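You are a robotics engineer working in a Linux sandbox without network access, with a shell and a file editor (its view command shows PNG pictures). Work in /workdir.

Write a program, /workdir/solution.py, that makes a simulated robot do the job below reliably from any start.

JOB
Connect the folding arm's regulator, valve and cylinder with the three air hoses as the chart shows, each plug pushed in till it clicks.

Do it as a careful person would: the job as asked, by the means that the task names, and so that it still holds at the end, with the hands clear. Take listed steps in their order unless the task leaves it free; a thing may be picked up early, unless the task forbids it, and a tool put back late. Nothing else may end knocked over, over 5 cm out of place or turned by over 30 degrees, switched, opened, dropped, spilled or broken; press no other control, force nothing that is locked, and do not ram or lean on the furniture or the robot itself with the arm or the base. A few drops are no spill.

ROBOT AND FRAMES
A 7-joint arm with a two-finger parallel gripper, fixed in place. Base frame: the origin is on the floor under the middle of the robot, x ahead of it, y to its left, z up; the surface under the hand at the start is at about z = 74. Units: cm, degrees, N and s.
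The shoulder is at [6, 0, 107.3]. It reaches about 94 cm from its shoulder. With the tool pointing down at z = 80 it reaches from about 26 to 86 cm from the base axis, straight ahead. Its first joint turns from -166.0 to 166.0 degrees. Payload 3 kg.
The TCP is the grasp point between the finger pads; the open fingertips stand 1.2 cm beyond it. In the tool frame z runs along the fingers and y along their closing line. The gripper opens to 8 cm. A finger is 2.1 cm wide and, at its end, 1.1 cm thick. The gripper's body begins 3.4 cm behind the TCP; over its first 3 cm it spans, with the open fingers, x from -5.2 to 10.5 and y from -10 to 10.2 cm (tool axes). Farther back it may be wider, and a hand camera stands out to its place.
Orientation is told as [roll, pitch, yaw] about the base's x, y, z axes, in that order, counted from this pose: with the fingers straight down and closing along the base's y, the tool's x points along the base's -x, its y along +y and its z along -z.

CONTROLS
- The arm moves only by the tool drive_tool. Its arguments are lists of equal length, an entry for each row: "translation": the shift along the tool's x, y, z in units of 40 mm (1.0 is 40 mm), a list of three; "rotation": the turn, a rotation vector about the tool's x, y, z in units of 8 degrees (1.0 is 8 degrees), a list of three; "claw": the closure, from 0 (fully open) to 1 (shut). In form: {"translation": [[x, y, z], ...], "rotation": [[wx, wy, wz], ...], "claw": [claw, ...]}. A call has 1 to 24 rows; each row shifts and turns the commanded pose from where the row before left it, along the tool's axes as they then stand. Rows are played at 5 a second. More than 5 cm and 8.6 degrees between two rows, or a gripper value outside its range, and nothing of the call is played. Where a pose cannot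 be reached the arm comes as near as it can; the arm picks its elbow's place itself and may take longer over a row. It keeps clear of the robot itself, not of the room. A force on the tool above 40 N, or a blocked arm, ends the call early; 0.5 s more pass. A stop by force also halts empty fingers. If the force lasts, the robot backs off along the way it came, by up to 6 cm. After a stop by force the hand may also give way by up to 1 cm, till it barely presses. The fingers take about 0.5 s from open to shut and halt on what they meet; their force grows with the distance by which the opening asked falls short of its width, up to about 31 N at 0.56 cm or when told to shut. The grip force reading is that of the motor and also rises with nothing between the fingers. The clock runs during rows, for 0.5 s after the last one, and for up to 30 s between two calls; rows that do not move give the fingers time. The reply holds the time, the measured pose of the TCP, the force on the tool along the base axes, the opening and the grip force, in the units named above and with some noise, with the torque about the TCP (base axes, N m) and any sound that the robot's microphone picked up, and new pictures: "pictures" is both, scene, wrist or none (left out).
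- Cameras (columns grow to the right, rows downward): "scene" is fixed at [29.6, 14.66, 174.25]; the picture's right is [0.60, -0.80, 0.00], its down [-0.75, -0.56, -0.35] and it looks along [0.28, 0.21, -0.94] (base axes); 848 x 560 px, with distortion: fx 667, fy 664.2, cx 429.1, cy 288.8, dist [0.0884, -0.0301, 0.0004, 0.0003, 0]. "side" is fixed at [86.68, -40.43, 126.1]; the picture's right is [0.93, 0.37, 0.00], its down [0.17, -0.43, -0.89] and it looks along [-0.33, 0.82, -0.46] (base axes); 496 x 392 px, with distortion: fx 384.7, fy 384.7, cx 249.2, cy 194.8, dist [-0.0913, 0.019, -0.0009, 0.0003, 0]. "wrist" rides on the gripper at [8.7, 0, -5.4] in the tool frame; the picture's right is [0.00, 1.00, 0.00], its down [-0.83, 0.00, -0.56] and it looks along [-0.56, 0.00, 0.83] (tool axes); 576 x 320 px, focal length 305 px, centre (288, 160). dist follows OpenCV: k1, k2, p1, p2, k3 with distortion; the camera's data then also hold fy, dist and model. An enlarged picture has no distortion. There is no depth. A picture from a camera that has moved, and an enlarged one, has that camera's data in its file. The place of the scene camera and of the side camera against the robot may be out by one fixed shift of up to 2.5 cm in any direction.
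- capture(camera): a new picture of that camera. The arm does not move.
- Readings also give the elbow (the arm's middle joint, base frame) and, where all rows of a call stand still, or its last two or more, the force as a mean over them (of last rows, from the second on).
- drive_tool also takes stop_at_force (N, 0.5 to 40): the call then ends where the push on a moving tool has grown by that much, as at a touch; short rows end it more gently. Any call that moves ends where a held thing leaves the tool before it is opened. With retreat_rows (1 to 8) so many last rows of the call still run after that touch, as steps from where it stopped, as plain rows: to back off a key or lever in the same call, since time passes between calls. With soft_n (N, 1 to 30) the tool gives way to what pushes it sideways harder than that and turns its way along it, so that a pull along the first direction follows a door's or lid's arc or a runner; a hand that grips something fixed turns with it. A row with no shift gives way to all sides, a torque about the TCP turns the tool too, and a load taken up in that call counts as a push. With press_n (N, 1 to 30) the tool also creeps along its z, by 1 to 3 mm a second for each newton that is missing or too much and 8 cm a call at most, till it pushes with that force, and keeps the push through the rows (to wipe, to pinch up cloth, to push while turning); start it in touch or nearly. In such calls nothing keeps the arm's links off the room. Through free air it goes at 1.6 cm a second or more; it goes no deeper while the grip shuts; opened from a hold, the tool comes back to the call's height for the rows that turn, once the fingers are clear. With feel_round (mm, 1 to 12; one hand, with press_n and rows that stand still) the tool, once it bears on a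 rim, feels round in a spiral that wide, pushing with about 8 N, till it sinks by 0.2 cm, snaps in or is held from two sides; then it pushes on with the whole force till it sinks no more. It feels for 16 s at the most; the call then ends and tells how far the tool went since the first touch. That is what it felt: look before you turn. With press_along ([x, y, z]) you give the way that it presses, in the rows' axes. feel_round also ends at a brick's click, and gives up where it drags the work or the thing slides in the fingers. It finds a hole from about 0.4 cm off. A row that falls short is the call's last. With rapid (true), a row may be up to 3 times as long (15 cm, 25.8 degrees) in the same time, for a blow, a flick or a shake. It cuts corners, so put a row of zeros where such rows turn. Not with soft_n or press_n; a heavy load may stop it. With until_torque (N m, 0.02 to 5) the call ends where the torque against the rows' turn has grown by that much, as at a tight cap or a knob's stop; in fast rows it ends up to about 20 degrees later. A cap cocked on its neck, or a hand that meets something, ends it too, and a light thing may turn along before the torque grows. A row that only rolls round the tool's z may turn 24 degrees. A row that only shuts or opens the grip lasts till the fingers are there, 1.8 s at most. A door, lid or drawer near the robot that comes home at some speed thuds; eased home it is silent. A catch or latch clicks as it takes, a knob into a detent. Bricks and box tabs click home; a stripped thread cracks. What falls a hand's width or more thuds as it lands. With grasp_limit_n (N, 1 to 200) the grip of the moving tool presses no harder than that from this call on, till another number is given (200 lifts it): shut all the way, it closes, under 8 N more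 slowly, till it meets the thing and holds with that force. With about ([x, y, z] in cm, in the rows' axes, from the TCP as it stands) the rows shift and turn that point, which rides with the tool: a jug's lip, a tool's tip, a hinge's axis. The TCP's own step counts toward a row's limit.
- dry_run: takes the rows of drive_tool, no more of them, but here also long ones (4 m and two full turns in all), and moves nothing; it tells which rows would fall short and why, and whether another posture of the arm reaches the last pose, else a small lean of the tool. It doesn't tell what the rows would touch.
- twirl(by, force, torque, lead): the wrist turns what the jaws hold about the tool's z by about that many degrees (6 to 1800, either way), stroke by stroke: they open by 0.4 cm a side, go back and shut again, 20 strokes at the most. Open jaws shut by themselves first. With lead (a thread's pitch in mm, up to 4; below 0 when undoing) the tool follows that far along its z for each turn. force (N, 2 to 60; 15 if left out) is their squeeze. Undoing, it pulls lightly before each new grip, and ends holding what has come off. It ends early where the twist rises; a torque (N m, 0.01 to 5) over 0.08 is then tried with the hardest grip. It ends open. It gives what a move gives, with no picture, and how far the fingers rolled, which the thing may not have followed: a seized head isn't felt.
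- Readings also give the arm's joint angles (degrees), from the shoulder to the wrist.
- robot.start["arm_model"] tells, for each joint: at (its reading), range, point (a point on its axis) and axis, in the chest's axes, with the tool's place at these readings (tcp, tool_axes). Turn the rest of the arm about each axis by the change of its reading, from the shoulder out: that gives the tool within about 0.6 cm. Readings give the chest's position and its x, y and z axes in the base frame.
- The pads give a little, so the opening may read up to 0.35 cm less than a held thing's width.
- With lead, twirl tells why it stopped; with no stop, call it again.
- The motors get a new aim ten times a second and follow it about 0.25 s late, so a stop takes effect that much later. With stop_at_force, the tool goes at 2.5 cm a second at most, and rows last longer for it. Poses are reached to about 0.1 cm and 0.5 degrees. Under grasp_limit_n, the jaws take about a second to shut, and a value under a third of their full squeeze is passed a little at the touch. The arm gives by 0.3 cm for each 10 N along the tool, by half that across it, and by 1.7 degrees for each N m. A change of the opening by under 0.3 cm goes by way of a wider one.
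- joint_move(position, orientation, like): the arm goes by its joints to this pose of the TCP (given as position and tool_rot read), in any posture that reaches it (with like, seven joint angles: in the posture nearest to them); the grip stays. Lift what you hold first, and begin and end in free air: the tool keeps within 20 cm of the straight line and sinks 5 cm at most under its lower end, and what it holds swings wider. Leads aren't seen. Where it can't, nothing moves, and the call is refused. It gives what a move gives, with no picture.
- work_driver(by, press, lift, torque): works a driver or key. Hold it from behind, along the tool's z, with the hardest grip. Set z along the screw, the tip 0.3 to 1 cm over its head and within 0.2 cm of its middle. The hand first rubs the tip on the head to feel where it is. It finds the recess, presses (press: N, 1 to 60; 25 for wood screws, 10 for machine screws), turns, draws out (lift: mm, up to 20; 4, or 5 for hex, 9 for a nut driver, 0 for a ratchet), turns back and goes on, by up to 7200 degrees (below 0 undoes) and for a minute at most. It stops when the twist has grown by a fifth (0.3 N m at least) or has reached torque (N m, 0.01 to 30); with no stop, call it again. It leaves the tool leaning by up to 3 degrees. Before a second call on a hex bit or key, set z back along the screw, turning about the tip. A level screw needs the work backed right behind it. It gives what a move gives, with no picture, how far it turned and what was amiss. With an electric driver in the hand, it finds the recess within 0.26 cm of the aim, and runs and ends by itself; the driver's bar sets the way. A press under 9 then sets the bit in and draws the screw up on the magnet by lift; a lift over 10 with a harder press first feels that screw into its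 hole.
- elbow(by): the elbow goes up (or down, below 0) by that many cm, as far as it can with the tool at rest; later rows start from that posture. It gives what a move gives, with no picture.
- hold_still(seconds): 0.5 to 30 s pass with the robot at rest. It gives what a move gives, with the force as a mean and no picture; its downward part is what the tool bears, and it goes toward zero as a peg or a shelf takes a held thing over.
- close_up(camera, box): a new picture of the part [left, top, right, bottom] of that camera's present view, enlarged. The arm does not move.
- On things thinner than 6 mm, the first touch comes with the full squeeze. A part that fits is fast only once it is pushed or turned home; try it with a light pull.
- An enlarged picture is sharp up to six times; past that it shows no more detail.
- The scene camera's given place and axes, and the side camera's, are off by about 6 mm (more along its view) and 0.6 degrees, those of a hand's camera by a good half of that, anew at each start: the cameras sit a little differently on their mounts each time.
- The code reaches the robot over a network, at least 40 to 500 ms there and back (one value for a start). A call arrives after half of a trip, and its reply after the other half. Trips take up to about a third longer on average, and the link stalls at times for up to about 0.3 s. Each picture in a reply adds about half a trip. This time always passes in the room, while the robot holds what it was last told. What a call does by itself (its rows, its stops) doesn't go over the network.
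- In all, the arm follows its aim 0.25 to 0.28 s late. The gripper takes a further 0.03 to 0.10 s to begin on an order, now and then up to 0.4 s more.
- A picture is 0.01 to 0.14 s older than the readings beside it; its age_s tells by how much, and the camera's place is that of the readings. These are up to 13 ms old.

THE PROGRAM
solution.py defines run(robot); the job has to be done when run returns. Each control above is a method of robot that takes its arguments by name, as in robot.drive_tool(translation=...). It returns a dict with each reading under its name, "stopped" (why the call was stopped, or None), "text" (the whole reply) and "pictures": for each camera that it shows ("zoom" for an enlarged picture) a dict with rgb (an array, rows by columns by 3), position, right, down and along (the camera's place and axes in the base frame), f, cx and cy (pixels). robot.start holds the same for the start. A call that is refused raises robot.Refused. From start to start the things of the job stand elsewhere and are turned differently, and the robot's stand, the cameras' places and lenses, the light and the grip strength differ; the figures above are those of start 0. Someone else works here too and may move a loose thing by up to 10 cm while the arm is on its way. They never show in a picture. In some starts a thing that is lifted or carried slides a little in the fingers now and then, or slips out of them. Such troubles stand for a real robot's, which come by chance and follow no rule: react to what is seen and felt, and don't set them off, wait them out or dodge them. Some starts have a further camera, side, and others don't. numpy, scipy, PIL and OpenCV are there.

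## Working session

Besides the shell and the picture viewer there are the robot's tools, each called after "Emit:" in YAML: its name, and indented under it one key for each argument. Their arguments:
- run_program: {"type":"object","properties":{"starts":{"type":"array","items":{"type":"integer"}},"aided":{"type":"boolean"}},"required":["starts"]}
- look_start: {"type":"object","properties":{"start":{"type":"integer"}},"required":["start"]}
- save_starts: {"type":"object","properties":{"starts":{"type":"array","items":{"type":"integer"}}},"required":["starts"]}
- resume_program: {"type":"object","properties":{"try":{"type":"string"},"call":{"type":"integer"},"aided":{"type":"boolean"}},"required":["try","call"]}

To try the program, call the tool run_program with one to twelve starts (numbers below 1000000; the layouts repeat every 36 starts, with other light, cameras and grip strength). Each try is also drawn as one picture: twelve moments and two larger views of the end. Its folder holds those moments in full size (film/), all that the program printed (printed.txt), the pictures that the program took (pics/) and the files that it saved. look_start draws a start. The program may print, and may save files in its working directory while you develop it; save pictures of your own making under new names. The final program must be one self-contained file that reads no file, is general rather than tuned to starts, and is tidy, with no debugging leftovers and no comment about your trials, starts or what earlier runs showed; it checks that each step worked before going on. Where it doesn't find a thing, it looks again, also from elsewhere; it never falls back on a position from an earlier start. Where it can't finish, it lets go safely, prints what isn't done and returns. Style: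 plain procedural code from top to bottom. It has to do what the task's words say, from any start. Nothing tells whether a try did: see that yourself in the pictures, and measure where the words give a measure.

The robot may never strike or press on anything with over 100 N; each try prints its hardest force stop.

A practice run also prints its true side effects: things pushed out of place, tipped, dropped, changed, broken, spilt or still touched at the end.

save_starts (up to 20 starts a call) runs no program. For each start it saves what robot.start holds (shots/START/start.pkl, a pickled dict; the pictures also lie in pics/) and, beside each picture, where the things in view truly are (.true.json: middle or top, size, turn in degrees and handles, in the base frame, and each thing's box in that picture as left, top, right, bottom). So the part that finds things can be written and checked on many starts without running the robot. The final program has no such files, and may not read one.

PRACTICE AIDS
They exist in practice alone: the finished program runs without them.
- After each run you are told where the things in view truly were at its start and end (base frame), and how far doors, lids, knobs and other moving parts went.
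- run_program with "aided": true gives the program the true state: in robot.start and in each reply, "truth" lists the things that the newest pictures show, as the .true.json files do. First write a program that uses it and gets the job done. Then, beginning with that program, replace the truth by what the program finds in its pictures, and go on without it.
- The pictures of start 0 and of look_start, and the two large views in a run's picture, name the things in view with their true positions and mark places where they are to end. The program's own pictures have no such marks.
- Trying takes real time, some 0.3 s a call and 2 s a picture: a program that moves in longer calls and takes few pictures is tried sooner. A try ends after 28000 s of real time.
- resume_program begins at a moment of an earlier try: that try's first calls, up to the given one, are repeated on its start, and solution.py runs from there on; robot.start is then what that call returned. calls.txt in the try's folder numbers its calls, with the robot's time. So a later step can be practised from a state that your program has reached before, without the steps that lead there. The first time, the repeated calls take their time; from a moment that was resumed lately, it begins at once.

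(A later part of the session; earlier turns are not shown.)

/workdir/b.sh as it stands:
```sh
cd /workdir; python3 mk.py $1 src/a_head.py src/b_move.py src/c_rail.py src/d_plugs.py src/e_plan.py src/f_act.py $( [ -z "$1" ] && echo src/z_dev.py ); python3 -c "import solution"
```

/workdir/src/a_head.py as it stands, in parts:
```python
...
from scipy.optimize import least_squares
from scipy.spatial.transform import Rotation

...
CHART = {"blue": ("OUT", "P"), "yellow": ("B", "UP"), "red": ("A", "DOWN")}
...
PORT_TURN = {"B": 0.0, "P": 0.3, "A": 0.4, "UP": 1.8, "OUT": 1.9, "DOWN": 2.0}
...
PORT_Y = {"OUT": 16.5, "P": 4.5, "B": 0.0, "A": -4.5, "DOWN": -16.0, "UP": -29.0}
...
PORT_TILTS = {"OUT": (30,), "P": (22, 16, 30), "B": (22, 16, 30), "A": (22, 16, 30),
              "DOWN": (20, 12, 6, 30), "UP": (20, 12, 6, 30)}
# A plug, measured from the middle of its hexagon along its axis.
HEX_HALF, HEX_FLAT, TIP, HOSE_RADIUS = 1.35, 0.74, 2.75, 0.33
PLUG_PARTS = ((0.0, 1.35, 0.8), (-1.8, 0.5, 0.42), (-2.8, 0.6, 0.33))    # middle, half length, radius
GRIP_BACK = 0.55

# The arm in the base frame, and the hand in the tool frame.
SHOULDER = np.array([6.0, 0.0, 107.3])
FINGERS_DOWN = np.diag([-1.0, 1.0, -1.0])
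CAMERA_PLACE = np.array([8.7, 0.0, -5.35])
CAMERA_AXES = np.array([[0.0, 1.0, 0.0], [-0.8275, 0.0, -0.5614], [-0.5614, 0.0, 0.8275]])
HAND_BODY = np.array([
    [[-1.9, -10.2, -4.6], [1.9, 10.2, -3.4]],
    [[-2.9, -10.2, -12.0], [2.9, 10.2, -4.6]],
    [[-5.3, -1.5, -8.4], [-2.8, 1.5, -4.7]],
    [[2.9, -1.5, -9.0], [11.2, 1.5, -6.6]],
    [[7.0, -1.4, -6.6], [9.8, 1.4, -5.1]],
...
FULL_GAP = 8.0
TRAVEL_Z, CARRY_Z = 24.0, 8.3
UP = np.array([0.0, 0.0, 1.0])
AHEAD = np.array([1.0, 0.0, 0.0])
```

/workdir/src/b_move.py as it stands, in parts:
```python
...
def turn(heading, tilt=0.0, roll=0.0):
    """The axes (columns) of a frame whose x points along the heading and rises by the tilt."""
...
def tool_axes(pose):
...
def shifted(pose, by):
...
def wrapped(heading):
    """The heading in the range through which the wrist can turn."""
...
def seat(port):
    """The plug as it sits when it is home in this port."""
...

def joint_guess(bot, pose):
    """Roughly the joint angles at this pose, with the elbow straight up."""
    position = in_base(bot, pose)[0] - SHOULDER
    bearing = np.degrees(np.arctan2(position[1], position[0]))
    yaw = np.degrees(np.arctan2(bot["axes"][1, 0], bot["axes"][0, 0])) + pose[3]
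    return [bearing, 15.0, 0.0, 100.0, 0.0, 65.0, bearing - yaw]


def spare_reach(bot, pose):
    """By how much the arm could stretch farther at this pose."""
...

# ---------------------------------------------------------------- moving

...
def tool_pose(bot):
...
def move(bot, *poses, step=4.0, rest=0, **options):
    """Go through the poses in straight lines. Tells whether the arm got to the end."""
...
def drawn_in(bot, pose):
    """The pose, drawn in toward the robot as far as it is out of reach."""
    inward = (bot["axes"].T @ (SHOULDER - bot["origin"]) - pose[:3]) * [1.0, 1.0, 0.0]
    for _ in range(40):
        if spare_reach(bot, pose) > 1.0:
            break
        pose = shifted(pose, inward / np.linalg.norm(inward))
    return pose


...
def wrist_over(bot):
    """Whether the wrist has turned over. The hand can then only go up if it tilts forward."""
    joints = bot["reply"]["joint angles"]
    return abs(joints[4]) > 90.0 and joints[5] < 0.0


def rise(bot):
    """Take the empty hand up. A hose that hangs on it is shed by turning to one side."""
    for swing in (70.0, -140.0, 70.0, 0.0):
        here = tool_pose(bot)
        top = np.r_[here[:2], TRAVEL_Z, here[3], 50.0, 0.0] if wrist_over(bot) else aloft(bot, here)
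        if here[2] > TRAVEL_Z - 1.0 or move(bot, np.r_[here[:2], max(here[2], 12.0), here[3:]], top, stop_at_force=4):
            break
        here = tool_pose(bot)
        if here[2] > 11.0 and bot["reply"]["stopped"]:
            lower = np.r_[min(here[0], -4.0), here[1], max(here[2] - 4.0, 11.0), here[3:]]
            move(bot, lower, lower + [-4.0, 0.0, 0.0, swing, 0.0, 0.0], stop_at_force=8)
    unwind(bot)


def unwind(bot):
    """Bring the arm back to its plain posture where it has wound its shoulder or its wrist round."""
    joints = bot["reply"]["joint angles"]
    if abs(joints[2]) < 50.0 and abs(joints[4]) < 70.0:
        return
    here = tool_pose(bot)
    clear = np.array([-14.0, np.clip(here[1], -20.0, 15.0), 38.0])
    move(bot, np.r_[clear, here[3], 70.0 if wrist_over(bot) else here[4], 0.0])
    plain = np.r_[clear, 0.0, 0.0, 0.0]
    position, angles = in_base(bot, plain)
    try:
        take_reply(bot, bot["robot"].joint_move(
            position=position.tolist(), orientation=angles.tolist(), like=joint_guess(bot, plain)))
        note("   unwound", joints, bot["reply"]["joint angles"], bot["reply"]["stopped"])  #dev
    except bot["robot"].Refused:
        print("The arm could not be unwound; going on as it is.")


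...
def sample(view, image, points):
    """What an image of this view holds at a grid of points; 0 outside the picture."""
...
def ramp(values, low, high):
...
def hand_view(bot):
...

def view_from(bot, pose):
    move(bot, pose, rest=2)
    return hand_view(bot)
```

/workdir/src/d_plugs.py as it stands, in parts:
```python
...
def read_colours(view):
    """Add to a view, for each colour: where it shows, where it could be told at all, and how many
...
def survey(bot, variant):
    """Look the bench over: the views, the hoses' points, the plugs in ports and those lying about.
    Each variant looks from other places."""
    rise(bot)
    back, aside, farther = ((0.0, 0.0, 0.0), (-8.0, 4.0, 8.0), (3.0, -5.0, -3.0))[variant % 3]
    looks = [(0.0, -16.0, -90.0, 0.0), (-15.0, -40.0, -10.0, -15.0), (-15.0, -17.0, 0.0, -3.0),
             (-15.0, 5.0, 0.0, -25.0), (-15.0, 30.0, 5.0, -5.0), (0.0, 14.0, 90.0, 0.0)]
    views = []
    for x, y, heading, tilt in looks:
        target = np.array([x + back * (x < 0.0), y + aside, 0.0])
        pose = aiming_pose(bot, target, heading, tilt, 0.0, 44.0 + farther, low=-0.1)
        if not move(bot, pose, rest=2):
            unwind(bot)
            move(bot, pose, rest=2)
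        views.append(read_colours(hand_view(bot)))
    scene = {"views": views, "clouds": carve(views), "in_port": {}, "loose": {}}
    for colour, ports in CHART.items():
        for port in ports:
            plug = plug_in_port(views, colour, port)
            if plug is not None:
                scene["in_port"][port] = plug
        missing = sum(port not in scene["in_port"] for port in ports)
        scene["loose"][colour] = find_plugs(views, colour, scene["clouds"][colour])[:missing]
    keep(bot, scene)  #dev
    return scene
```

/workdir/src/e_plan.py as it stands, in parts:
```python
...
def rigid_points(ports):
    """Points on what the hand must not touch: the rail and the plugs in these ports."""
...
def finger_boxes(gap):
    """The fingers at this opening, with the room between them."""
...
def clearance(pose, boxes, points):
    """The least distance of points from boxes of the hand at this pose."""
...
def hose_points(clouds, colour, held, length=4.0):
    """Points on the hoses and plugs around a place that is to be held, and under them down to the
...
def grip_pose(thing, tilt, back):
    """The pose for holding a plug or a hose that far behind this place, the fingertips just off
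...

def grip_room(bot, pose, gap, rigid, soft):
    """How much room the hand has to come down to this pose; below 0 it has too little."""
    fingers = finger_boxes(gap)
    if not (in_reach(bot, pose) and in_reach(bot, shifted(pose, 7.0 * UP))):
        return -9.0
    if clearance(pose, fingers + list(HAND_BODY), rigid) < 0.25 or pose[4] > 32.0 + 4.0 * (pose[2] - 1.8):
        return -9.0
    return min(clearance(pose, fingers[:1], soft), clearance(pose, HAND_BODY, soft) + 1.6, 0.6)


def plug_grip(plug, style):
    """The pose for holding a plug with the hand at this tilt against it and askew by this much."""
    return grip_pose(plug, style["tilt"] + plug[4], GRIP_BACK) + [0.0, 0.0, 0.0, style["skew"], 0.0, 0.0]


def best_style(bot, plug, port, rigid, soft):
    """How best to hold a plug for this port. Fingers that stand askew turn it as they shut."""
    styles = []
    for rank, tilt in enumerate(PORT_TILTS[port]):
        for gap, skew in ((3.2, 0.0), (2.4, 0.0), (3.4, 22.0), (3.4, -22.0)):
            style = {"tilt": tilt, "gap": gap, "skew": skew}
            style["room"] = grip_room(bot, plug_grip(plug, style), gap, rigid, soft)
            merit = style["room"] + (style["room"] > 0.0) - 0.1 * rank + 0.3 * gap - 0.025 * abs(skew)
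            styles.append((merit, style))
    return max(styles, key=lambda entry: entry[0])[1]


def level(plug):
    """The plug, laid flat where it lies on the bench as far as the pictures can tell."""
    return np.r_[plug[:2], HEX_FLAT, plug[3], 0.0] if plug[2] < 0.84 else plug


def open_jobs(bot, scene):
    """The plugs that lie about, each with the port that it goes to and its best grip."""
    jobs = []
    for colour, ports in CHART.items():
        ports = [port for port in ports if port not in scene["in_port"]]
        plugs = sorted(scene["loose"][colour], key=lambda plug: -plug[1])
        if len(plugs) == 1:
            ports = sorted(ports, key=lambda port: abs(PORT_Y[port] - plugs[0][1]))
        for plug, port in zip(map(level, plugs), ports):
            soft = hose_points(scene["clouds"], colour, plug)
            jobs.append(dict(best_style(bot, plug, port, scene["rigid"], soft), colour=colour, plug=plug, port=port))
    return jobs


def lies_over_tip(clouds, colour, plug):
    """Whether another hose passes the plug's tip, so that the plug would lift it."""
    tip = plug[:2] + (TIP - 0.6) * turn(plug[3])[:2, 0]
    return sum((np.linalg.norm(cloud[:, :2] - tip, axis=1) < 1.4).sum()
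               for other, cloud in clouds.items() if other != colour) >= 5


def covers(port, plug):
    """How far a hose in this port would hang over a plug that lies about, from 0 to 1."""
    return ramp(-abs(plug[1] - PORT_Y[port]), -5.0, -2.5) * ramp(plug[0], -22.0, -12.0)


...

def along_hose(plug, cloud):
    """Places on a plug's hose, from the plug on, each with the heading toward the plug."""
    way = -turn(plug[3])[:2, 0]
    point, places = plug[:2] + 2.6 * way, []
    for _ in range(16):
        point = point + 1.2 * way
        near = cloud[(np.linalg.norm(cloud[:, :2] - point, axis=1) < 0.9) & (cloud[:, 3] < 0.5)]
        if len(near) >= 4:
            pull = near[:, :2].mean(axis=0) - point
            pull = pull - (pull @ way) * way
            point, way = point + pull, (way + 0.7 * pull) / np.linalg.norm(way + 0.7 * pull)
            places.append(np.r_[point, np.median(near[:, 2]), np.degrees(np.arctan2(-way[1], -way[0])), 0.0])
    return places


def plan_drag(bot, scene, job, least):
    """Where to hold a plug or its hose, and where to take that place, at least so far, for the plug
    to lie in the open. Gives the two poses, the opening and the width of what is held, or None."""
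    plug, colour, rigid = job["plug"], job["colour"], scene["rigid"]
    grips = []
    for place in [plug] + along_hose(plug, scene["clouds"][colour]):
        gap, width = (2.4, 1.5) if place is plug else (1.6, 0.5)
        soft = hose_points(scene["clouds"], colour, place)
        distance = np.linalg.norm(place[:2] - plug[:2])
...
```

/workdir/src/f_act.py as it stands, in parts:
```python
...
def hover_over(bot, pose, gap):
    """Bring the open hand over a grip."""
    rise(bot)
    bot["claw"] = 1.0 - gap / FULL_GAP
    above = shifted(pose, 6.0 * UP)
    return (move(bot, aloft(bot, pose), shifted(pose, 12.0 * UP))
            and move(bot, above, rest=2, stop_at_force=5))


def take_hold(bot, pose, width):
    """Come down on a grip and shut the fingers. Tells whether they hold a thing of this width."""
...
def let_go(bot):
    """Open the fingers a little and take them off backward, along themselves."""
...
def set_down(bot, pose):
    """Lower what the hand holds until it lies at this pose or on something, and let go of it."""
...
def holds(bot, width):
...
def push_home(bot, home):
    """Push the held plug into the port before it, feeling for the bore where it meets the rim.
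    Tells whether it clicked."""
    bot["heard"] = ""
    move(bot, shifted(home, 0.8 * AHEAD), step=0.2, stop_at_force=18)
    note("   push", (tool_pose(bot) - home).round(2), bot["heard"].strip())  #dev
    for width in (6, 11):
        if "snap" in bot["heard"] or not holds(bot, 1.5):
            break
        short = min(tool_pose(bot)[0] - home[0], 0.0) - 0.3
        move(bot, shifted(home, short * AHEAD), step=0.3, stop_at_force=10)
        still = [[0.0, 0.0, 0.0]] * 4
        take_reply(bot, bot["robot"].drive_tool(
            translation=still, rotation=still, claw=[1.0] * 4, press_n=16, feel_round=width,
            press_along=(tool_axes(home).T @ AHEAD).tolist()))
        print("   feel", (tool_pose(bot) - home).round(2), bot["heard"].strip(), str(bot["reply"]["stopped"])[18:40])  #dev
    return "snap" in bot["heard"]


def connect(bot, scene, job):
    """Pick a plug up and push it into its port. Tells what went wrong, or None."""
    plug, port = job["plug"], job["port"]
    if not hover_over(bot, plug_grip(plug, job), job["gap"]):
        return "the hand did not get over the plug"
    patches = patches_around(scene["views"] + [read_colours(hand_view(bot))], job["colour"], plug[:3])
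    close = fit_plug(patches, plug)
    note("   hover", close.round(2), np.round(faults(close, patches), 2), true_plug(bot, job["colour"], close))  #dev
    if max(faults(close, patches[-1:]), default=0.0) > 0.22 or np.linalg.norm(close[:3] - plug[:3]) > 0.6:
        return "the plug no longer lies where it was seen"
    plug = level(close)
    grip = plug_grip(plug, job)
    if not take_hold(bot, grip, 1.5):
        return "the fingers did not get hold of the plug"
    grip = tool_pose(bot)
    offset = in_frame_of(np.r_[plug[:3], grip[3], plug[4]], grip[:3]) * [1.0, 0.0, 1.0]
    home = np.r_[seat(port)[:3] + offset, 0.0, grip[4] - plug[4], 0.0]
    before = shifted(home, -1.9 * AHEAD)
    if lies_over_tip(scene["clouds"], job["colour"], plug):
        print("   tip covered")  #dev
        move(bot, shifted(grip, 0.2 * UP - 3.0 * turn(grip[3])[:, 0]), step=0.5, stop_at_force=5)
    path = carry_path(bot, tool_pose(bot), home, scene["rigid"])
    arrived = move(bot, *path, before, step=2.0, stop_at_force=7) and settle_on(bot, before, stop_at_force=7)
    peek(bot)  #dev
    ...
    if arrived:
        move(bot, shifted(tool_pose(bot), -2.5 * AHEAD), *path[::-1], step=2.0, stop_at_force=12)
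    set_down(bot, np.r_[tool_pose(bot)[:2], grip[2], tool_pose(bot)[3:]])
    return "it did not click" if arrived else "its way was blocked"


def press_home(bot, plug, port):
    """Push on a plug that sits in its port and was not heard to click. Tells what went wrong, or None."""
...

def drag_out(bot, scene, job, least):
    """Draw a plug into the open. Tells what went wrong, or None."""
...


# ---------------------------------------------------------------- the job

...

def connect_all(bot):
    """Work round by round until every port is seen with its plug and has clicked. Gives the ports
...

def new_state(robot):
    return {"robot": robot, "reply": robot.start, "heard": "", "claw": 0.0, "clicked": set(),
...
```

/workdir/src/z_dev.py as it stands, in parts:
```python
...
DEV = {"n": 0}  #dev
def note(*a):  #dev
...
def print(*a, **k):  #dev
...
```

View /workdir/v/a.png

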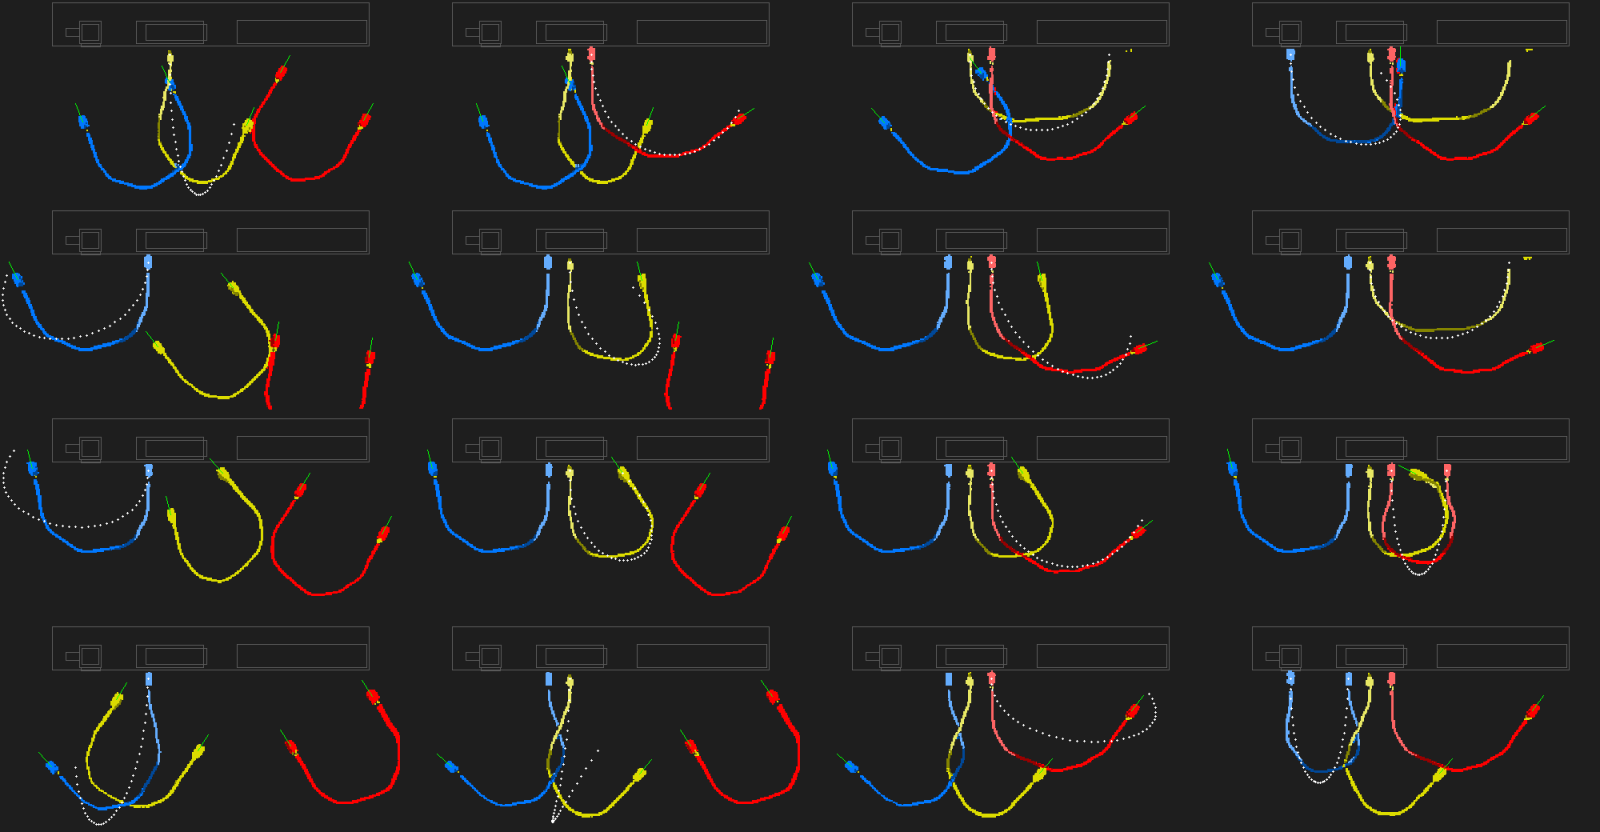

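```bash
cd /workdir; cp -r src src_v014; python3 - <<'E'
def sub(p, a, b, new):
    s=open(p).read(); i=s.index(a); j=s.index(b, i) if b else len(s)
    open(p,'w').write(s[:i]+new+s[j:])
def rep(p, a, b):
    s=open(p).read(); assert s.count(a)==1, (a, s.count(a)); open(p,'w').write(s.replace(a,b))

h='src/a_head.py'
rep(h,'HEX_HALF, HEX_FLAT, TIP, HOSE_RADIUS = 1.35, 0.74, 2.75, 0.33','HEX_HALF, HEX_FLAT, TIP = 1.35, 0.74, 2.75')
rep(h,'GRIP_BACK = 0.55\n','GRIP_BACK = 0.55\nPLUG_WIDTH, HOSE_WIDTH = 1.5, 0.5    # as the fingers read them\n')
rep(h,'SHOULDER = np.array([6.0, 0.0, 107.3])\n','SHOULDER = np.array([6.0, 0.0, 107.3])\nUPPER_ARM, FOREARM = 32.66, 39.28\n')
rep(h,'TRAVEL_Z, CARRY_Z = 24.0, 8.3','TRAVEL_Z, CARRY_Z, DRAG_LIFT = 24.0, 8.3, 2.0')
rep(h,'from scipy.spatial.transform','from scipy.spatial import cKDTree\nfrom scipy.spatial.transform')

m='src/b_move.py'
sub(m,'def joint_guess','# ---------------------------------------------------------------- moving','''def corner(a, b, opposite):
    """The angle between the sides a and b of a triangle."""
    return np.degrees(np.arccos(np.clip((a ** 2 + b ** 2 - opposite ** 2) / (2.0 * a * b), -1.0, 1.0)))


def joint_guess(bot, pose):
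    """Roughly the joint angles at this pose, with the elbow straight up."""
    along = bot["axes"] @ tool_axes(pose)[:, 2]
    flange = bot["origin"] + bot["axes"] @ pose[:3] - 20.7 * along - SHOULDER
    bearing = np.degrees(np.arctan2(flange[1], flange[0]))
    lean = np.degrees(np.arctan2(along @ turn(bearing)[:, 0], -along[2]))
    wrist = flange - 8.8 * turn(bearing, lean)[:, 0]
    span = np.linalg.norm(wrist)
    shoulder = np.degrees(np.arccos(wrist[2] / span)) - corner(UPPER_ARM, span, FOREARM) - 14.6
    elbow = 206.8 - corner(UPPER_ARM, FOREARM, span)
    yaw = np.degrees(np.arctan2(bot["axes"][1, 0], bot["axes"][0, 0])) + pose[3]
    return [bearing, shoulder, 0.0, elbow, 0.0, 180.0 - shoulder - elbow - lean, bearing - yaw]


def joint_room(bot, pose):
    """How many degrees the elbow and the wrist have to spare at this pose."""
    joints = joint_guess(bot, pose)
    return min(joints[3] - 42.0, 157.0 - joints[3], joints[5] + 28.0, joints[6] + 198.0, 108.0 - joints[6])


''')
rep(m,'if spare_reach(bot, pose) > 1.0:','if joint_guess(bot, pose)[3] > 53.0:')
rep(m,'''def unwind(bot):
    """Bring the arm back to its plain posture where it has wound its shoulder or its wrist round."""
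    joints = bot["reply"]["joint angles"]
    if abs(joints[2]) < 50.0 and abs(joints[4]) < 70.0:
        return
    here = tool_pose(bot)
''','''def unwind(bot):
    """Bring the arm back to its plain posture, high over the bench."""
    here = tool_pose(bot)
    joints = bot["reply"]["joint angles"]  #dev
''')
rep(m,'''    return abs(joints[4]) > 90.0 and joints[5] < 0.0

''','''    return abs(joints[4]) > 90.0 and joints[5] < 0.0


def wound(bot):
    """How far the arm has wound its shoulder or its wrist round."""
    joints = bot["reply"]["joint angles"]
    return max(abs(joints[2]), abs(joints[4]) - 20.0)

''')
rep(m,'''stop_at_force=8)
    unwind(bot)
''','''stop_at_force=8)
    if wound(bot) > 28.0:
        unwind(bot)
''')
rep(m,'''def view_from(bot, pose):
    move(bot, pose, rest=2)
''','''def view_from(bot, pose):
    for _ in range(2):
        if wound(bot) > 75.0:
            rise(bot)
        if move(bot, pose, rest=2) or wound(bot) <= 75.0:
            break
''')
rep('src/c_rail.py','''    unwind(bot)
    middle''','''    rise(bot)
    middle''')
rep('src/d_plugs.py','''        if not move(bot, pose, rest=2):
            unwind(bot)
            move(bot, pose, rest=2)
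        views.append(read_colours(hand_view(bot)))
''','''        views.append(read_colours(view_from(bot, pose)))
''')

e='src/e_plan.py'
sub(e,'def grip_room','def level(','''def grip_room(bot, pose, gap, rigid, soft):
    """How much room the hand has to come down to this pose; below 0 it has too little."""
    fingers = finger_boxes(gap)
    if clearance(pose, fingers + list(HAND_BODY), rigid) < 0.25 or pose[4] > 32.0 + 4.0 * (pose[2] - 1.8):
        return -9.0
    joints = min(joint_room(bot, shifted(pose, height * UP)) for height in (0.0, 7.0))
    return min(clearance(pose, fingers[:1], soft), clearance(pose, HAND_BODY, soft) + 1.6, 0.2 * joints, 0.6)


def plug_grip(plug, tilt):
    """The pose for holding a plug with the hand at this tilt against it."""
    return grip_pose(plug, tilt + plug[4], GRIP_BACK)


def best_style(bot, plug, port, rigid, soft):
    """The best tilt and opening to take a plug with for this port, and the room that they leave."""
    styles = []
    for rank, tilt in enumerate(PORT_TILTS[port]):
        for gap in (3.2, 2.4):
            room = grip_room(bot, plug_grip(plug, tilt), gap, rigid, soft)
            styles.append((room + (room > 0.0) - 0.1 * rank + 0.3 * gap, {"tilt": tilt, "gap": gap, "room": room}))
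    return max(styles, key=lambda entry: entry[0])[1]


''')
sub(e,'def open_jobs','def lies_over_tip','''def pinned(scene, colour):
    """Whether another hose lies across this one."""
    own = scene["clouds"][colour][:, :2]
    for other, cloud in scene["clouds"].items():
        if other != colour and len(own) and len(cloud):
            apart, nearest = cKDTree(cloud[:, :2]).query(own)
            meet = apart < 0.55
            points = np.c_[(own[meet] + cloud[nearest[meet], :2]) / 2.0, cloud[nearest[meet], 2]][None]
            if meet.any() and np.mean([sample(view, view[other][..., 0] - view[colour][..., 0], points)
                                       for view in scene["views"]]) > 0.1:
                return True
    return False


def open_jobs(bot, scene):
    """The plugs that lie about, each with the port that it goes to and its best grip."""
    jobs = []
    for colour, ports in CHART.items():
        ports = [port for port in ports if port not in scene["in_port"]]
        plugs = sorted(scene["loose"][colour], key=lambda plug: -plug[1])
        if len(plugs) == 1:
            ports = sorted(ports, key=lambda port: abs(PORT_Y[port] - plugs[0][1]))
        for plug, port in zip(map(level, plugs), ports):
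            style = best_style(bot, plug, port, scene["rigid"], hose_points(scene["clouds"], colour, plug))
            jobs.append(dict(style, colour=colour, plug=plug, port=port, last=len(ports) == 1,
                             pinned=pinned(scene, colour)))
    return jobs


''')
sub(e,'def covers','def along_hose','''def buries(job, port, plug):
    """How far a job's hose, once it is in, would hang over the plug for another port or fence it
    in, from 0 to 1."""
    left, right = (PORT_Y[end] for end in CHART[job["colour"]])
    fenced = job["last"] and right < plug[1] < left and not right <= PORT_Y[port] <= left
    overhang = 11.0 if job["port"] == "UP" else 17.0
    beneath = ramp(-abs(plug[1] - PORT_Y[job["port"]]), -5.0, -2.5)
    return max(beneath, fenced) * ramp(plug[0] + overhang, -4.0, 4.0)


def next_job(jobs, record):
    """The job whose turn it is, and whether its plug is only to be drawn into the open."""
    def rank(job):
        burial = sum(buries(job, other["port"], other["plug"]) - buries(other, job["port"], job["plug"])
                     for other in jobs if other is not job)
        return (PORT_TURN[job["port"]] + burial + 0.45 * job["pinned"] + 0.25 * (job["room"] <= 0.0)
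                + 0.7 * max(record[job["port"]]["rounds"] - 2, 0))

    job = min(jobs, key=rank)
    if job["room"] <= 0.0 or record[job["port"]]["misses"] >= 2:
        return job, True
    for other in jobs:
        if other is not job and buries(job, other["port"], other["plug"]) > 0.5:
            mover = job if other["pinned"] and buries(other, job["port"], job["plug"]) > 0.5 else other
            if len(record[mover["port"]]["drags"]) < 2:
                return mover, True
    return job, False


''')
sub(e,'def plan_drag',None,'''def drag_grips(bot, scene, job):
    """The places on a plug and its hose that the fingers can get at, each with its best grip."""
    plug, colour = job["plug"], job["colour"]
    grips = []
    for place in [plug] + along_hose(plug, scene["clouds"][colour]):
        gap, width = (2.4, PLUG_WIDTH) if place is plug else (1.6, HOSE_WIDTH)
        soft = hose_points(scene["clouds"], colour, place)
        poses = [grip_pose(np.r_[place[:3], place[3] + about, 0.0], tilt, 0.0)
                 for about in (0.0, 180.0) for tilt in (5.0, -15.0, 25.0)]
        rooms = [grip_room(bot, pose, gap, scene["rigid"], soft) - abs(pose[3]) / 600.0 for pose in poses]
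        if max(rooms) > -0.6:
            grips.append({"pose": poses[np.argmax(rooms)], "gap": gap, "width": width, "place": place,
                          "merit": max(rooms) + min(max(rooms), 0.0)})
    return grips


def resting_places(bot, scene, job, jobs, others):
    """Places where a job's plug could lie, each with its merit."""
    plug, port = job["plug"], job["port"]
    heading = wrapped(plug[3])
    heading -= np.clip(heading, -60.0, 60.0) * (abs(heading) > 30.0)
    anchors = [seat(end)[:2] for end in CHART[job["colour"]] if end in scene["in_port"]]
    places = []
    for x in (-9.0, -13.0, -17.0):
        for y in plug[1] + np.arange(-15.0, 15.1, 2.5):
            laid = np.array([x, y, HEX_FLAT, heading, 0.0])
            way = np.linalg.norm(laid[:2] - plug[:2])
            if way >= 4.0 and all(np.linalg.norm(laid[:2] - anchor) < 29.0 for anchor in anchors):
                soft = hose_points(others, job["colour"], laid, 0.0)
                room = min(grip_room(bot, plug_grip(laid, PORT_TILTS[port][0]), gap, scene["rigid"], soft)
                           for gap in (3.2, 6.0))
                burial = sum(buries(other, port, laid) for other in jobs if other is not job)
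                places.append((room - burial - 0.02 * way - 0.015 * abs(y - PORT_Y[port]), laid))
    return places


def plan_drag(bot, scene, job, jobs, tried):
    """The best way, unlike those tried, to draw a job's plug into the open: a grip on it or on its
    hose, with the goal to take that grip to. None if there is no way."""
    plug = job["plug"]
    others = {colour: cloud for colour, cloud in scene["clouds"].items() if colour != job["colour"]}
    places = resting_places(bot, scene, job, jobs, others)
    plans = []
    for grip in drag_grips(bot, scene, job):
        pose = grip["pose"]
        distance = np.linalg.norm(pose[:2] - plug[:2])
        for merit, laid in places:
            swing = laid[3] - wrapped(plug[3])
            goal = np.r_[laid[:2] + (turn(swing) @ (pose[:3] - plug[:3]))[:2], pose[2], pose[3] + swing, pose[4:]]
            pull = (goal - pose)[:2] @ turn(grip["place"][3])[:2, :2]
            lost = np.hypot(max(pull[0], 0.0), pull[1]) * ramp(distance, 5.0, 15.0)
            again = sum(np.exp(-np.linalg.norm(np.r_[pose[:2], goal[:2]] - earlier) / 5.0) for earlier in tried)
            plans.append(dict(grip, goal=goal, merit=merit + grip["merit"] - 0.05 * distance - 0.12 * lost - 1.5 * again))
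    best = None
    for plan in sorted(plans, key=lambda plan: -plan["merit"])[:150]:
        if best and best["merit"] >= plan["merit"]:
            break
        steps = np.linspace(plan["pose"], plan["goal"], 11)[1:]
        soft = hose_points(others, job["colour"], steps[4], 0.0)
        rooms = [grip_room(bot, shifted(step, DRAG_LIFT * UP), plan["width"], scene["rigid"], soft) for step in steps]
        plan["merit"] += np.minimum(rooms, 0.0).sum()
        if min(rooms) > -2.0 and (best is None or plan["merit"] > best["merit"]):
            best = plan
    return best
''')

f='src/f_act.py'
s=open(f).read()
s=s.replace('plug_grip(plug, job)','plug_grip(plug, job["tilt"])').replace('holds(bot, 1.5)','holds(bot, PLUG_WIDTH)').replace('take_hold(bot, grip, 1.5)','take_hold(bot, grip, PLUG_WIDTH)')
s=s.replace('''        move(bot, shifted(tool_pose(bot), -2.5 * AHEAD), *path[::-1], step=2.0, stop_at_force=12)
''','''        move(bot, shifted(tool_pose(bot), -2.5 * AHEAD), np.r_[-11.0, home[1:]], step=2.0, stop_at_force=12)
''')
open(f,'w').write(s)
sub(f,'def drag_out','# ---------------------------------------------------------------- the job','''def drag_out(bot, scene, job, jobs, tried):
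    """Draw a plug into the open. Tells what went wrong, or None."""
    plan = plan_drag(bot, scene, job, jobs, tried)
    if plan is None:
        return "there is no room to take hold of its hose"
    grip, goal = plan["pose"], plan["goal"]
    tried.append(np.r_[grip[:2], goal[:2]])
    print("   drag", grip.round(1), goal.round(1), plan["gap"], round(plan["merit"], 2))  #dev
    if not (hover_over(bot, grip, plan["gap"]) and take_hold(bot, grip, plan["width"])):
        return "the fingers did not get hold of its hose"
    arrived = move(bot, shifted(grip, DRAG_LIFT * UP), shifted(goal, DRAG_LIFT * UP), step=0.5, stop_at_force=6)
    set_down(bot, np.r_[tool_pose(bot)[:2], grip[2], tool_pose(bot)[3:]])
    return None if arrived else "its hose did not come all the way"


''')
sub(f,'def connect_all','def new_state','''def ports_undone(bot, scene):
    """The ports that are not both seen with their plug home and known to have clicked."""
    for colour, ports in CHART.items():
        if scene["loose"][colour]:
            bot["clicked"] -= set(ports) - set(scene["in_port"])
    return [port for port in PORT_Y if port not in bot["clicked"] or port not in scene["in_port"]
            or scene["in_port"][port][0] < -HEX_HALF - 0.45]


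def connect_all(bot):
    """Work round by round until every port is done. Gives the ports that are not."""
    record = {port: {"rounds": 0, "misses": 0, "drags": []} for port in PORT_Y}
    variant = 0
    for rounds_left in range(32, -1, -1):
        scene = survey(bot, variant)
        scene["rigid"] = rigid_points(scene["in_port"])
        undone = ports_undone(bot, scene)
        if not undone or not rounds_left:
            return undone
        unsure = [port for port in undone if port in scene["in_port"] and record[port]["misses"] < 3]
        jobs = open_jobs(bot, scene)
        note("round", DEV["n"], *[f"{j['port']}({j['plug'][0]:.0f},{j['plug'][1]:.0f},{j['plug'][3]:.0f}|{j['room']:.1f},{j['tilt']},{j['gap']}{'P' * j['pinned']})" for j in jobs])  #dev
        if not unsure and not jobs:
            print("Not all plugs are in sight; looking from elsewhere.")
            variant += 1
            continue
        job, drag = ({"port": unsure[0]}, False) if unsure else next_job(jobs, record)
        port = job["port"]
        if unsure:
            trouble = press_home(bot, scene["in_port"][port], port)
        elif drag:
            trouble = drag_out(bot, scene, job, jobs, record[port]["drags"])
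        else:
            trouble = connect(bot, scene, job)
        let_go(bot)
        print(f"{port}: " + (trouble or ("its plug is drawn into the open" if drag else "clicked")))
        record[port]["rounds"] += 1
        record[port]["misses"] = 0 if drag or not trouble else record[port]["misses"] + 1
        variant += drag and trouble is not None
        if not drag and not trouble:
            bot["clicked"].add(port)


''')
E
sh b.sh; cat t_sc.py
```

```text
from solution import *
import solution,sys
solution.note=print if sys.argv[1]=='v' else (lambda *a:None)
def redo(run,n):
    d=pickle.load(open(f'runs/{run}/scene{int(n):02d}.pkl','rb'))
    views=[read_colours(v) for v in d['views']]
    scene = {"views": views, "clouds": carve(views), "in_port": {}, "loose": {}}
    for colour, ports in CHART.items():
        for port in ports:
            plug = plug_in_port(views, colour, port)
            if plug is not None: scene["in_port"][port] = plug
        missing = sum(port not in scene["in_port"] for port in ports)
        scene["loose"][colour] = find_plugs(views, colour, scene["clouds"][colour])[:missing]
    scene['rigid']=rigid_points(scene['in_port'])
    return d,scene
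if __name__=='__main__':
  for n in sys.argv[3:]:
    d,scene=redo(sys.argv[2],n)
    jobs=open_jobs(d,scene)
    print(n,list(scene['in_port']),*[f"{j['port']}({j['plug'].round(1)}|{j['room']:.1f},{j['tilt']},{j['gap']} r{job_rank(j,jobs,0):.1f})" for j in jobs])
```

```bash
cd /workdir; cat > t_dec.py <<'E'
from solution import *
import solution,sys,glob,time
from multiprocessing import Pool
solution.note=lambda *a:None
def one(f):
    d=pickle.load(open(f,'rb')); d['views']=[read_colours(v) for v in d['views']]
    d['rigid']=rigid_points(d['in_port'])
    jobs=open_jobs(d,d)
    if not jobs: return None
    record={p:{"rounds":0,"misses":0,"drags":[]} for p in PORT_Y}
    job,drag=next_job(jobs,record)
    s=f[5:].replace('/scene',' ')[:-4]+' '+' '.join(f"{j['port']}({j['plug'][0]:.0f},{j['plug'][1]:.0f},{j['plug'][3]:.0f}|{j['room']:.1f}{'P'*j['pinned']})" for j in jobs)+' -> '+job['port']
    if drag:
        t=time.time(); p=plan_drag(d,d,job,jobs,[])
        s+=' DRAG '+(f"{p['pose'].round()[:5]} {p['goal'].round()[[0,1,3]]} {p['gap']} {p['merit']:.1f}" if p else 'none')+f' {time.time()-t:.0f}s'
    return s,drag
if __name__=='__main__':
    fs=[f for a in sys.argv[2:] for f in sorted(glob.glob(f'runs/{a}.pkl'))]
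    for r in Pool(4).map(one,fs):
        if r and (r[1] or sys.argv[1]=='all'): print(r[0])
E
nproc; python3 t_dec.py all '01[34]_start*/scene01'; echo; python3 t_dec.py d '01[34]_start*/scene0[2-9]'
```

```text
2
013_start1 01 OUT(-9,18,-20|0.6) P(-15,-0,-19|0.6) B(-6,8,-6|0.6P) UP(-10,-12,-8|0.6P) A(-14,-20,-3|0.6) DOWN(-15,-40,-4|0.6) -> P DRAG [-15.  -0.   1. -19.   5.] [-17.  -5. -19.] 2.4 0.4 2s
013_start3 01 OUT(-15,18,12|-1.2) P(-9,-0,15|0.6) B(-10,5,-17|0.6P) UP(-16,-13,-14|0.6P) A(-5,-23,-30|0.6) DOWN(-15,-40,-30|0.6) -> P DRAG [-9. -0.  1. 15.  5.] [ -9. -10.  15.] 2.4 0.8 2s
013_start5 01 OUT(2,35,-11|0.6P) P(-6,17,-23|0.6P) B(-12,7,13|0.6P) UP(-8,-13,12|0.6P) A(-16,-23,32|0.6) DOWN(-6,-40,35|0.6) -> B
013_start6 01 OUT(-14,28,-8|0.6) P(-17,8,-8|0.6) B(-9,-1,-3|0.6) UP(-11,-20,-4|0.6) A(-15,-14,-4|0.6) DOWN(-17,-34,-5|0.6) -> B
013_start7 01 OUT(-16,29,15|0.6) P(-11,10,15|0.6) B(-5,-2,-23|0.6) UP(-13,-20,-23|0.6) A(-6,-28,9|0.6) DOWN(-3,-48,8|0.6) -> B
013_start8 01 OUT(-20,20,5|-0.6) P(-18,2,12|0.6) B(-6,11,-32|0.6) UP(-16,-6,-33|0.6) A(-15,-25,32|0.6) DOWN(-5,-42,34|0.6) -> P
014_start10 01 OUT(1,30,-36|0.4) P(-10,14,-37|0.6) B(-18,6,29|0.6) UP(-8,-11,29|0.6) A(-11,-26,11|0.6) DOWN(-7,-45,12|-3.0) -> B
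014_start11 01 OUT(-8,31,-46|-9.0P) P(-19,14,-31|0.1P) B(-5,10,-14|0.6P) UP(-10,-9,-15|0.6P) A(-13,-23,-5|0.6) DOWN(-15,-43,-5|0.6) -> P
014_start12 01 OUT(-22,28,36|0.6) P(-11,12,36|0.6) B(-6,1,-9|0.6) UP(-9,-17,0|0.6) A(-16,-20,3|0.1) DOWN(-15,-39,6|0.6) -> B
014_start13 01 OUT(3,32,-36|-0.1) P(-10,17,-38|0.6) B(-11,-0,14|0.6P) UP(-2,-11,41|-9.0P) A(-5,-27,-31|0.6P) DOWN(-14,-44,-28|0.6P) -> P
014_start14 01 OUT(-13,24,-31|0.6) P(-24,7,-30|-1.7) B(-5,2,-32|0.6P) UP(-16,-14,-31|0.6P) A(-17,-22,33|0.6) DOWN(-7,-39,34|0.6) -> B
014_start3 01 OUT(-15,18,12|-1.2P) P(-9,-0,15|0.6P) B(-10,5,-17|0.6P) UP(-16,-13,-14|0.6P) A(-5,-23,-29|0.6P) DOWN(-15,-40,-30|0.6P) -> B DRAG [-10.   5.   1. -17.   5.] [ -9.  10. -17.] 2.4 0.9 1s
014_start9 01 OUT(-4,34,-20|0.6) P(-11,15,-20|0.6) B(-19,2,39|0.6) UP(-7,-13,39|0.6) A(-18,-22,-10|-0.3) DOWN(-21,-42,-9|0.6) -> P

013_start3 02 OUT(-15,18,19|-1.2P) P(-8,-0,23|-0.8P) UP(-16,-16,-24|-0.9P) A(-5,-23,-30|0.6) DOWN(-15,-40,-30|0.6) -> P DRAG [-15.  -3.   1.  22.   5.] [-20.   4.  22.] 1.6 0.3 3s
013_start3 03 OUT(-15,18,18|-1.2P) P(-8,-0,23|-0.8P) UP(-16,-16,-21|0.6P) DOWN(-15,-35,-56|0.6) -> P DRAG [-15.  -3.   1.  23.   5.] [-20.   4.  23.] 1.6 0.3 5s
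013_start3 04 OUT(-16,18,42|-0.0P) P(-6,-4,34|-9.0P) DOWN(-14,-34,-52|0.6P) -> P DRAG [-11.  -7.   1.  29.   5.] [-23. -16.  -4.] 1.6 -0.7 6s
013_start3 06 P(-5,-9,-13|-9.0P) DOWN(-14,-34,-52|0.6P) -> P DRAG [-19.   0.   1. -74.   5.] [-24.  15. -74.] 1.6 -0.2 7s
013_start3 07 DOWN(-17,-19,-54|-0.3) -> DOWN DRAG [-19. -16.   1. -53.   5.] [-13. -16.   0.] 1.6 0.7 2s
013_start7 05 OUT(-15,29,42|0.6P) DOWN(-8,-32,-35|-0.4) -> DOWN DRAG [-11. -30.   1. -35.   5.] [-21. -22.  -0.] 1.6 0.6 2s
013_start7 06 DOWN(-8,-33,-35|-0.4) -> DOWN DRAG [-11. -30.   1. -35.   5.] [-21. -23.  -0.] 1.6 0.6 2s
014_start13 04 OUT(-1,29,13|-9.0P) UP(-2,-11,36|-9.0P) DOWN(-14,-35,-52|0.6) -> UP DRAG [ -6. -14.   2.  33.  25.] [-14. -21.  -2.] 1.6 0.5 3s
014_start13 05 OUT(-1,29,13|-9.0P) UP(-2,-10,63|-9.0P) DOWN(-14,-31,-47|0.6) -> UP DRAG [ -6. -14.   3.  31.  25.] [-15. -21. -29.] 1.6 0.4 2s
014_start13 06 OUT(-1,29,14|-9.0P) UP(-2,-10,64|-9.0P) -> UP DRAG [-18. -12.   1. -53.   5.] [ -19.  -13. -113.] 1.6 -0.2 3s
014_start13 07 UP(-2,-10,64|-9.0) -> UP DRAG [-16. -14.   1. -35.   5.] [-20. -12. -95.] 1.6 -0.5 1s
014_start13 08 UP(-7,-11,49|-9.0) -> UP DRAG [-10. -13.   3.  51.  25.] [-17.  -8.   2.] 1.6 -0.1 4s
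014_start13 09 UP(-10,-19,-9|-0.8) -> UP DRAG [-17. -16.   2. -36.   5.] [-16. -21. -36.] 1.6 0.4 2s
014_start14 06 OUT(-12,25,19|-0.4) DOWN(-9,-32,-35|-0.9) -> OUT DRAG [-12.  25.   1.  19.   5.] [-9. 15. 19.] 2.4 0.9 2s
014_start14 07 DOWN(-9,-32,-35|-0.9) -> DOWN DRAG [-17. -27.   1. -35.   5.] [-19. -22.  -0.] 1.6 0.2 2s
014_start3 02 OUT(-15,18,21|-1.1P) P(-7,-0,25|-0.8P) UP(-16,-16,-22|-0.9P) A(-5,-23,-30|0.6) DOWN(-15,-40,-29|0.6) -> P DRAG [-12.  -2.   1.  25.   5.] [-22. -12.  25.] 1.6 0.4 3s
014_start3 03 OUT(-15,18,20|-1.1P) P(-7,-0,25|-0.9P) UP(-16,-16,-21|0.6P) DOWN(-15,-35,-55|0.6) -> P DRAG [-18.  -4.   1.   8.   5.] [-19.   3.   8.] 1.6 -0.1 4s
014_start3 04 OUT(-16,18,43|0.1P) P(-5,-2,38|-9.0P) DOWN(-15,-33,-51|0.6P) -> P DRAG [-11.  -7.   2.  33. -15.] [-24. -15.  -6.] 1.6 -0.9 2s
014_start3 05 P(-4,-6,0|-9.0P) DOWN(-15,-33,-51|0.6P) -> P DRAG [-19.   0.   2. -73.   5.] [-25.  15. -73.] 1.6 -0.2 2s
014_start3 06 P(-4,-8,-7|-9.0) -> P DRAG [-8. -7.  2. -8.  5.] [-13. -10.  -8.] 1.6 0.7 2s
014_start3 07 P(-6,-7,-20|-9.0P) -> P DRAG [-20.   2.   1. -72.   5.] [-24.  15. -72.] 1.6 -0.1 3s
014_start3 08 P(-6,-7,-21|-9.0) -> P DRAG [-21.   3.   1. -76.   5.] [-24.  15. -76.] 1.6 -0.1 3s
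014_start3 09 P(-6,-6,-15|-0.4) -> P DRAG [-11.  -5.   3. -14.  25.] [-14. -10. -14.] 1.6 0.2 2s
```

```bash
cd /workdir; python3 - <<'E'
exec(open('/dev/stdin').read()) if False else None
def sub(p, a, b, new):
    s=open(p).read(); i=s.index(a); j=s.index(b, i) if b else len(s)
    open(p,'w').write(s[:i]+new+s[j:])
def rep(p, a, b):
    s=open(p).read(); assert s.count(a)==1, (a, s.count(a)); open(p,'w').write(s.replace(a,b))
open('ed.py','w').write('''def sub(p, a, b, new):
    s=open(p).read(); i=s.index(a); j=s.index(b, i) if b else len(s)
    open(p,'w').write(s[:i]+new+s[j:])
def rep(p, a, b):
    s=open(p).read(); assert s.count(a)==1, (a, s.count(a)); open(p,'w').write(s.replace(a,b))
h,m,c,d,e,f=['src/'+n+'.py' for n in 'a_head b_move c_rail d_plugs e_plan f_act'.split()]
''')
e='src/e_plan.py'
rep(e,'''    own = scene["clouds"][colour][:, :2]
''','''    own = scene["clouds"][colour][:, :2]
    for plug in list(scene["in_port"].values()) + sum(scene["loose"].values(), []):
        own = own[np.linalg.norm(own - plug[:2], axis=1) > 3.5]
''')
rep(e,'''    left, right = (PORT_Y[end] for end in CHART[job["colour"]])
''','''    if port in CHART[job["colour"]]:
        return 0.0
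    left, right = (PORT_Y[end] for end in CHART[job["colour"]])
''')
rep(e,'''- buries(other, job["port"], job["plug"])
                     for other in jobs if other is not job)''','''- buries(other, job["port"], job["plug"])
                     for other in jobs)''')
rep(e,'if other is not job and buries(job,','if buries(job,')
rep(e,'''                           for gap in (3.2, 6.0))
                burial = sum(buries(other, port, laid) for other in jobs if other is not job)
                places.append((room - burial - 0.02 * way - 0.015 * abs(y - PORT_Y[port]), laid))
''','''                           for gap in (3.2, 5.0))
                burial = sum(buries(other, port, laid) for other in jobs)
                to_cross = sum((y - PORT_Y[other]) * (PORT_Y[port] - PORT_Y[other]) < 0.0
                               for other in PORT_Y if other not in CHART[job["colour"]])
                places.append((room - burial - 0.35 * to_cross - 0.02 * way - 0.015 * abs(y - PORT_Y[port]), laid))
''')
E
sh b.sh;  python3 t_dec.py all '01[34]_start*/scene01' | cut -c1-220; echo; python3 t_dec.py d '01[34]_start3/scene0[2-3]'
```

```text
013_start1 01 OUT(-9,18,-20|0.6) P(-15,-0,-19|0.6) B(-6,8,-6|0.6P) UP(-10,-12,-8|0.6P) A(-14,-20,-3|0.6) DOWN(-15,-40,-4|0.6) -> P DRAG [-15.  -0.   1. -19.   5.] [ -9.  15. -19.] 2.4 0.7 2s
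013_start3 01 OUT(-15,18,12|-1.2P) P(-9,-0,15|0.6P) B(-10,5,-17|0.6P) UP(-16,-13,-14|0.6P) A(-5,-23,-30|0.6) DOWN(-15,-40,-30|0.6) -> B DRAG [-10.   5.   1. -17.   5.] [ -9.  10. -17.] 2.4 0.6 3s
013_start5 01 OUT(2,35,-11|0.6) P(-6,17,-23|0.6) B(-12,7,13|0.6) UP(-8,-13,12|0.6) A(-16,-23,32|0.6) DOWN(-6,-40,35|0.6) -> B
013_start6 01 OUT(-14,28,-8|0.6) P(-17,8,-8|0.6) B(-9,-1,-3|0.6) UP(-11,-20,-4|0.6) A(-15,-14,-4|0.6) DOWN(-17,-34,-5|0.6) -> B
013_start7 01 OUT(-16,29,15|0.6) P(-11,10,15|0.6) B(-5,-2,-23|0.6) UP(-13,-20,-23|0.6) A(-6,-28,9|0.6) DOWN(-3,-48,8|0.6) -> B
013_start8 01 OUT(-20,20,5|-0.6) P(-18,2,12|0.6) B(-6,11,-32|0.6) UP(-16,-6,-33|0.6) A(-15,-25,32|0.6) DOWN(-5,-42,34|0.6) -> P
014_start10 01 OUT(1,30,-36|0.4) P(-10,14,-37|0.6) B(-18,6,29|0.6) UP(-8,-11,29|0.6) A(-11,-26,11|0.6) DOWN(-7,-45,12|-3.0) -> B
014_start11 01 OUT(-8,31,-46|-9.0) P(-19,14,-31|0.1) B(-5,10,-14|0.6) UP(-10,-9,-15|0.6) A(-13,-23,-5|0.6) DOWN(-15,-43,-5|0.6) -> B
014_start12 01 OUT(-22,28,36|0.6) P(-11,12,36|0.6) B(-6,1,-9|0.6) UP(-9,-17,0|0.6) A(-16,-20,3|0.1) DOWN(-15,-39,6|0.6) -> B
014_start13 01 OUT(3,32,-36|-0.1) P(-10,17,-38|0.6) B(-11,-0,14|0.6) UP(-2,-11,41|-9.0) A(-5,-27,-31|0.6) DOWN(-14,-44,-28|0.6) -> B
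014_start14 01 OUT(-13,24,-31|0.6) P(-24,7,-30|-1.7) B(-5,2,-32|0.6) UP(-16,-14,-31|0.6) A(-17,-22,33|0.6) DOWN(-7,-39,34|0.6) -> B
014_start3 01 OUT(-15,18,12|-1.2P) P(-9,-0,15|0.6P) B(-10,5,-17|0.6P) UP(-16,-13,-14|0.6P) A(-5,-23,-29|0.6) DOWN(-15,-40,-30|0.6) -> B DRAG [-10.   5.   1. -17.   5.] [ -9.  10. -17.] 2.4 0.6 1s
014_start9 01 OUT(-4,34,-20|0.6) P(-11,15,-20|0.6) B(-19,2,39|0.6) UP(-7,-13,39|0.6) A(-18,-22,-10|-0.3) DOWN(-21,-42,-9|0.6) -> B

013_start3 02 OUT(-15,18,19|-1.2P) P(-8,-0,23|-0.8P) UP(-16,-16,-24|-0.9P) A(-5,-23,-30|0.6) DOWN(-15,-40,-30|0.6) -> P DRAG [-15.  -3.   1.  22.   5.] [-20.   4.  22.] 1.6 0.3 4s
013_start3 03 OUT(-15,18,18|-1.2P) P(-8,-0,23|-0.8P) UP(-16,-16,-21|0.6P) DOWN(-15,-35,-56|0.6) -> P DRAG [-15.  -3.   1.  23.   5.] [-20.   4.  23.] 1.6 0.3 5s
014_start3 02 OUT(-15,18,21|-1.1P) P(-7,-0,25|-0.8P) UP(-16,-16,-22|-0.9P) A(-5,-23,-30|0.6) DOWN(-15,-40,-29|0.6) -> P DRAG [-14.  -3.   1.  24.   5.] [-20.   4.  24.] 1.6 0.3 3s
014_start3 03 OUT(-15,18,20|-1.1P) P(-7,-0,25|-0.9P) UP(-16,-16,-21|0.6P) DOWN(-15,-35,-55|0.6) -> P DRAG [-18.  -4.   1.   8.   5.] [-19.   3.   8.] 1.6 -0.1 4s
```

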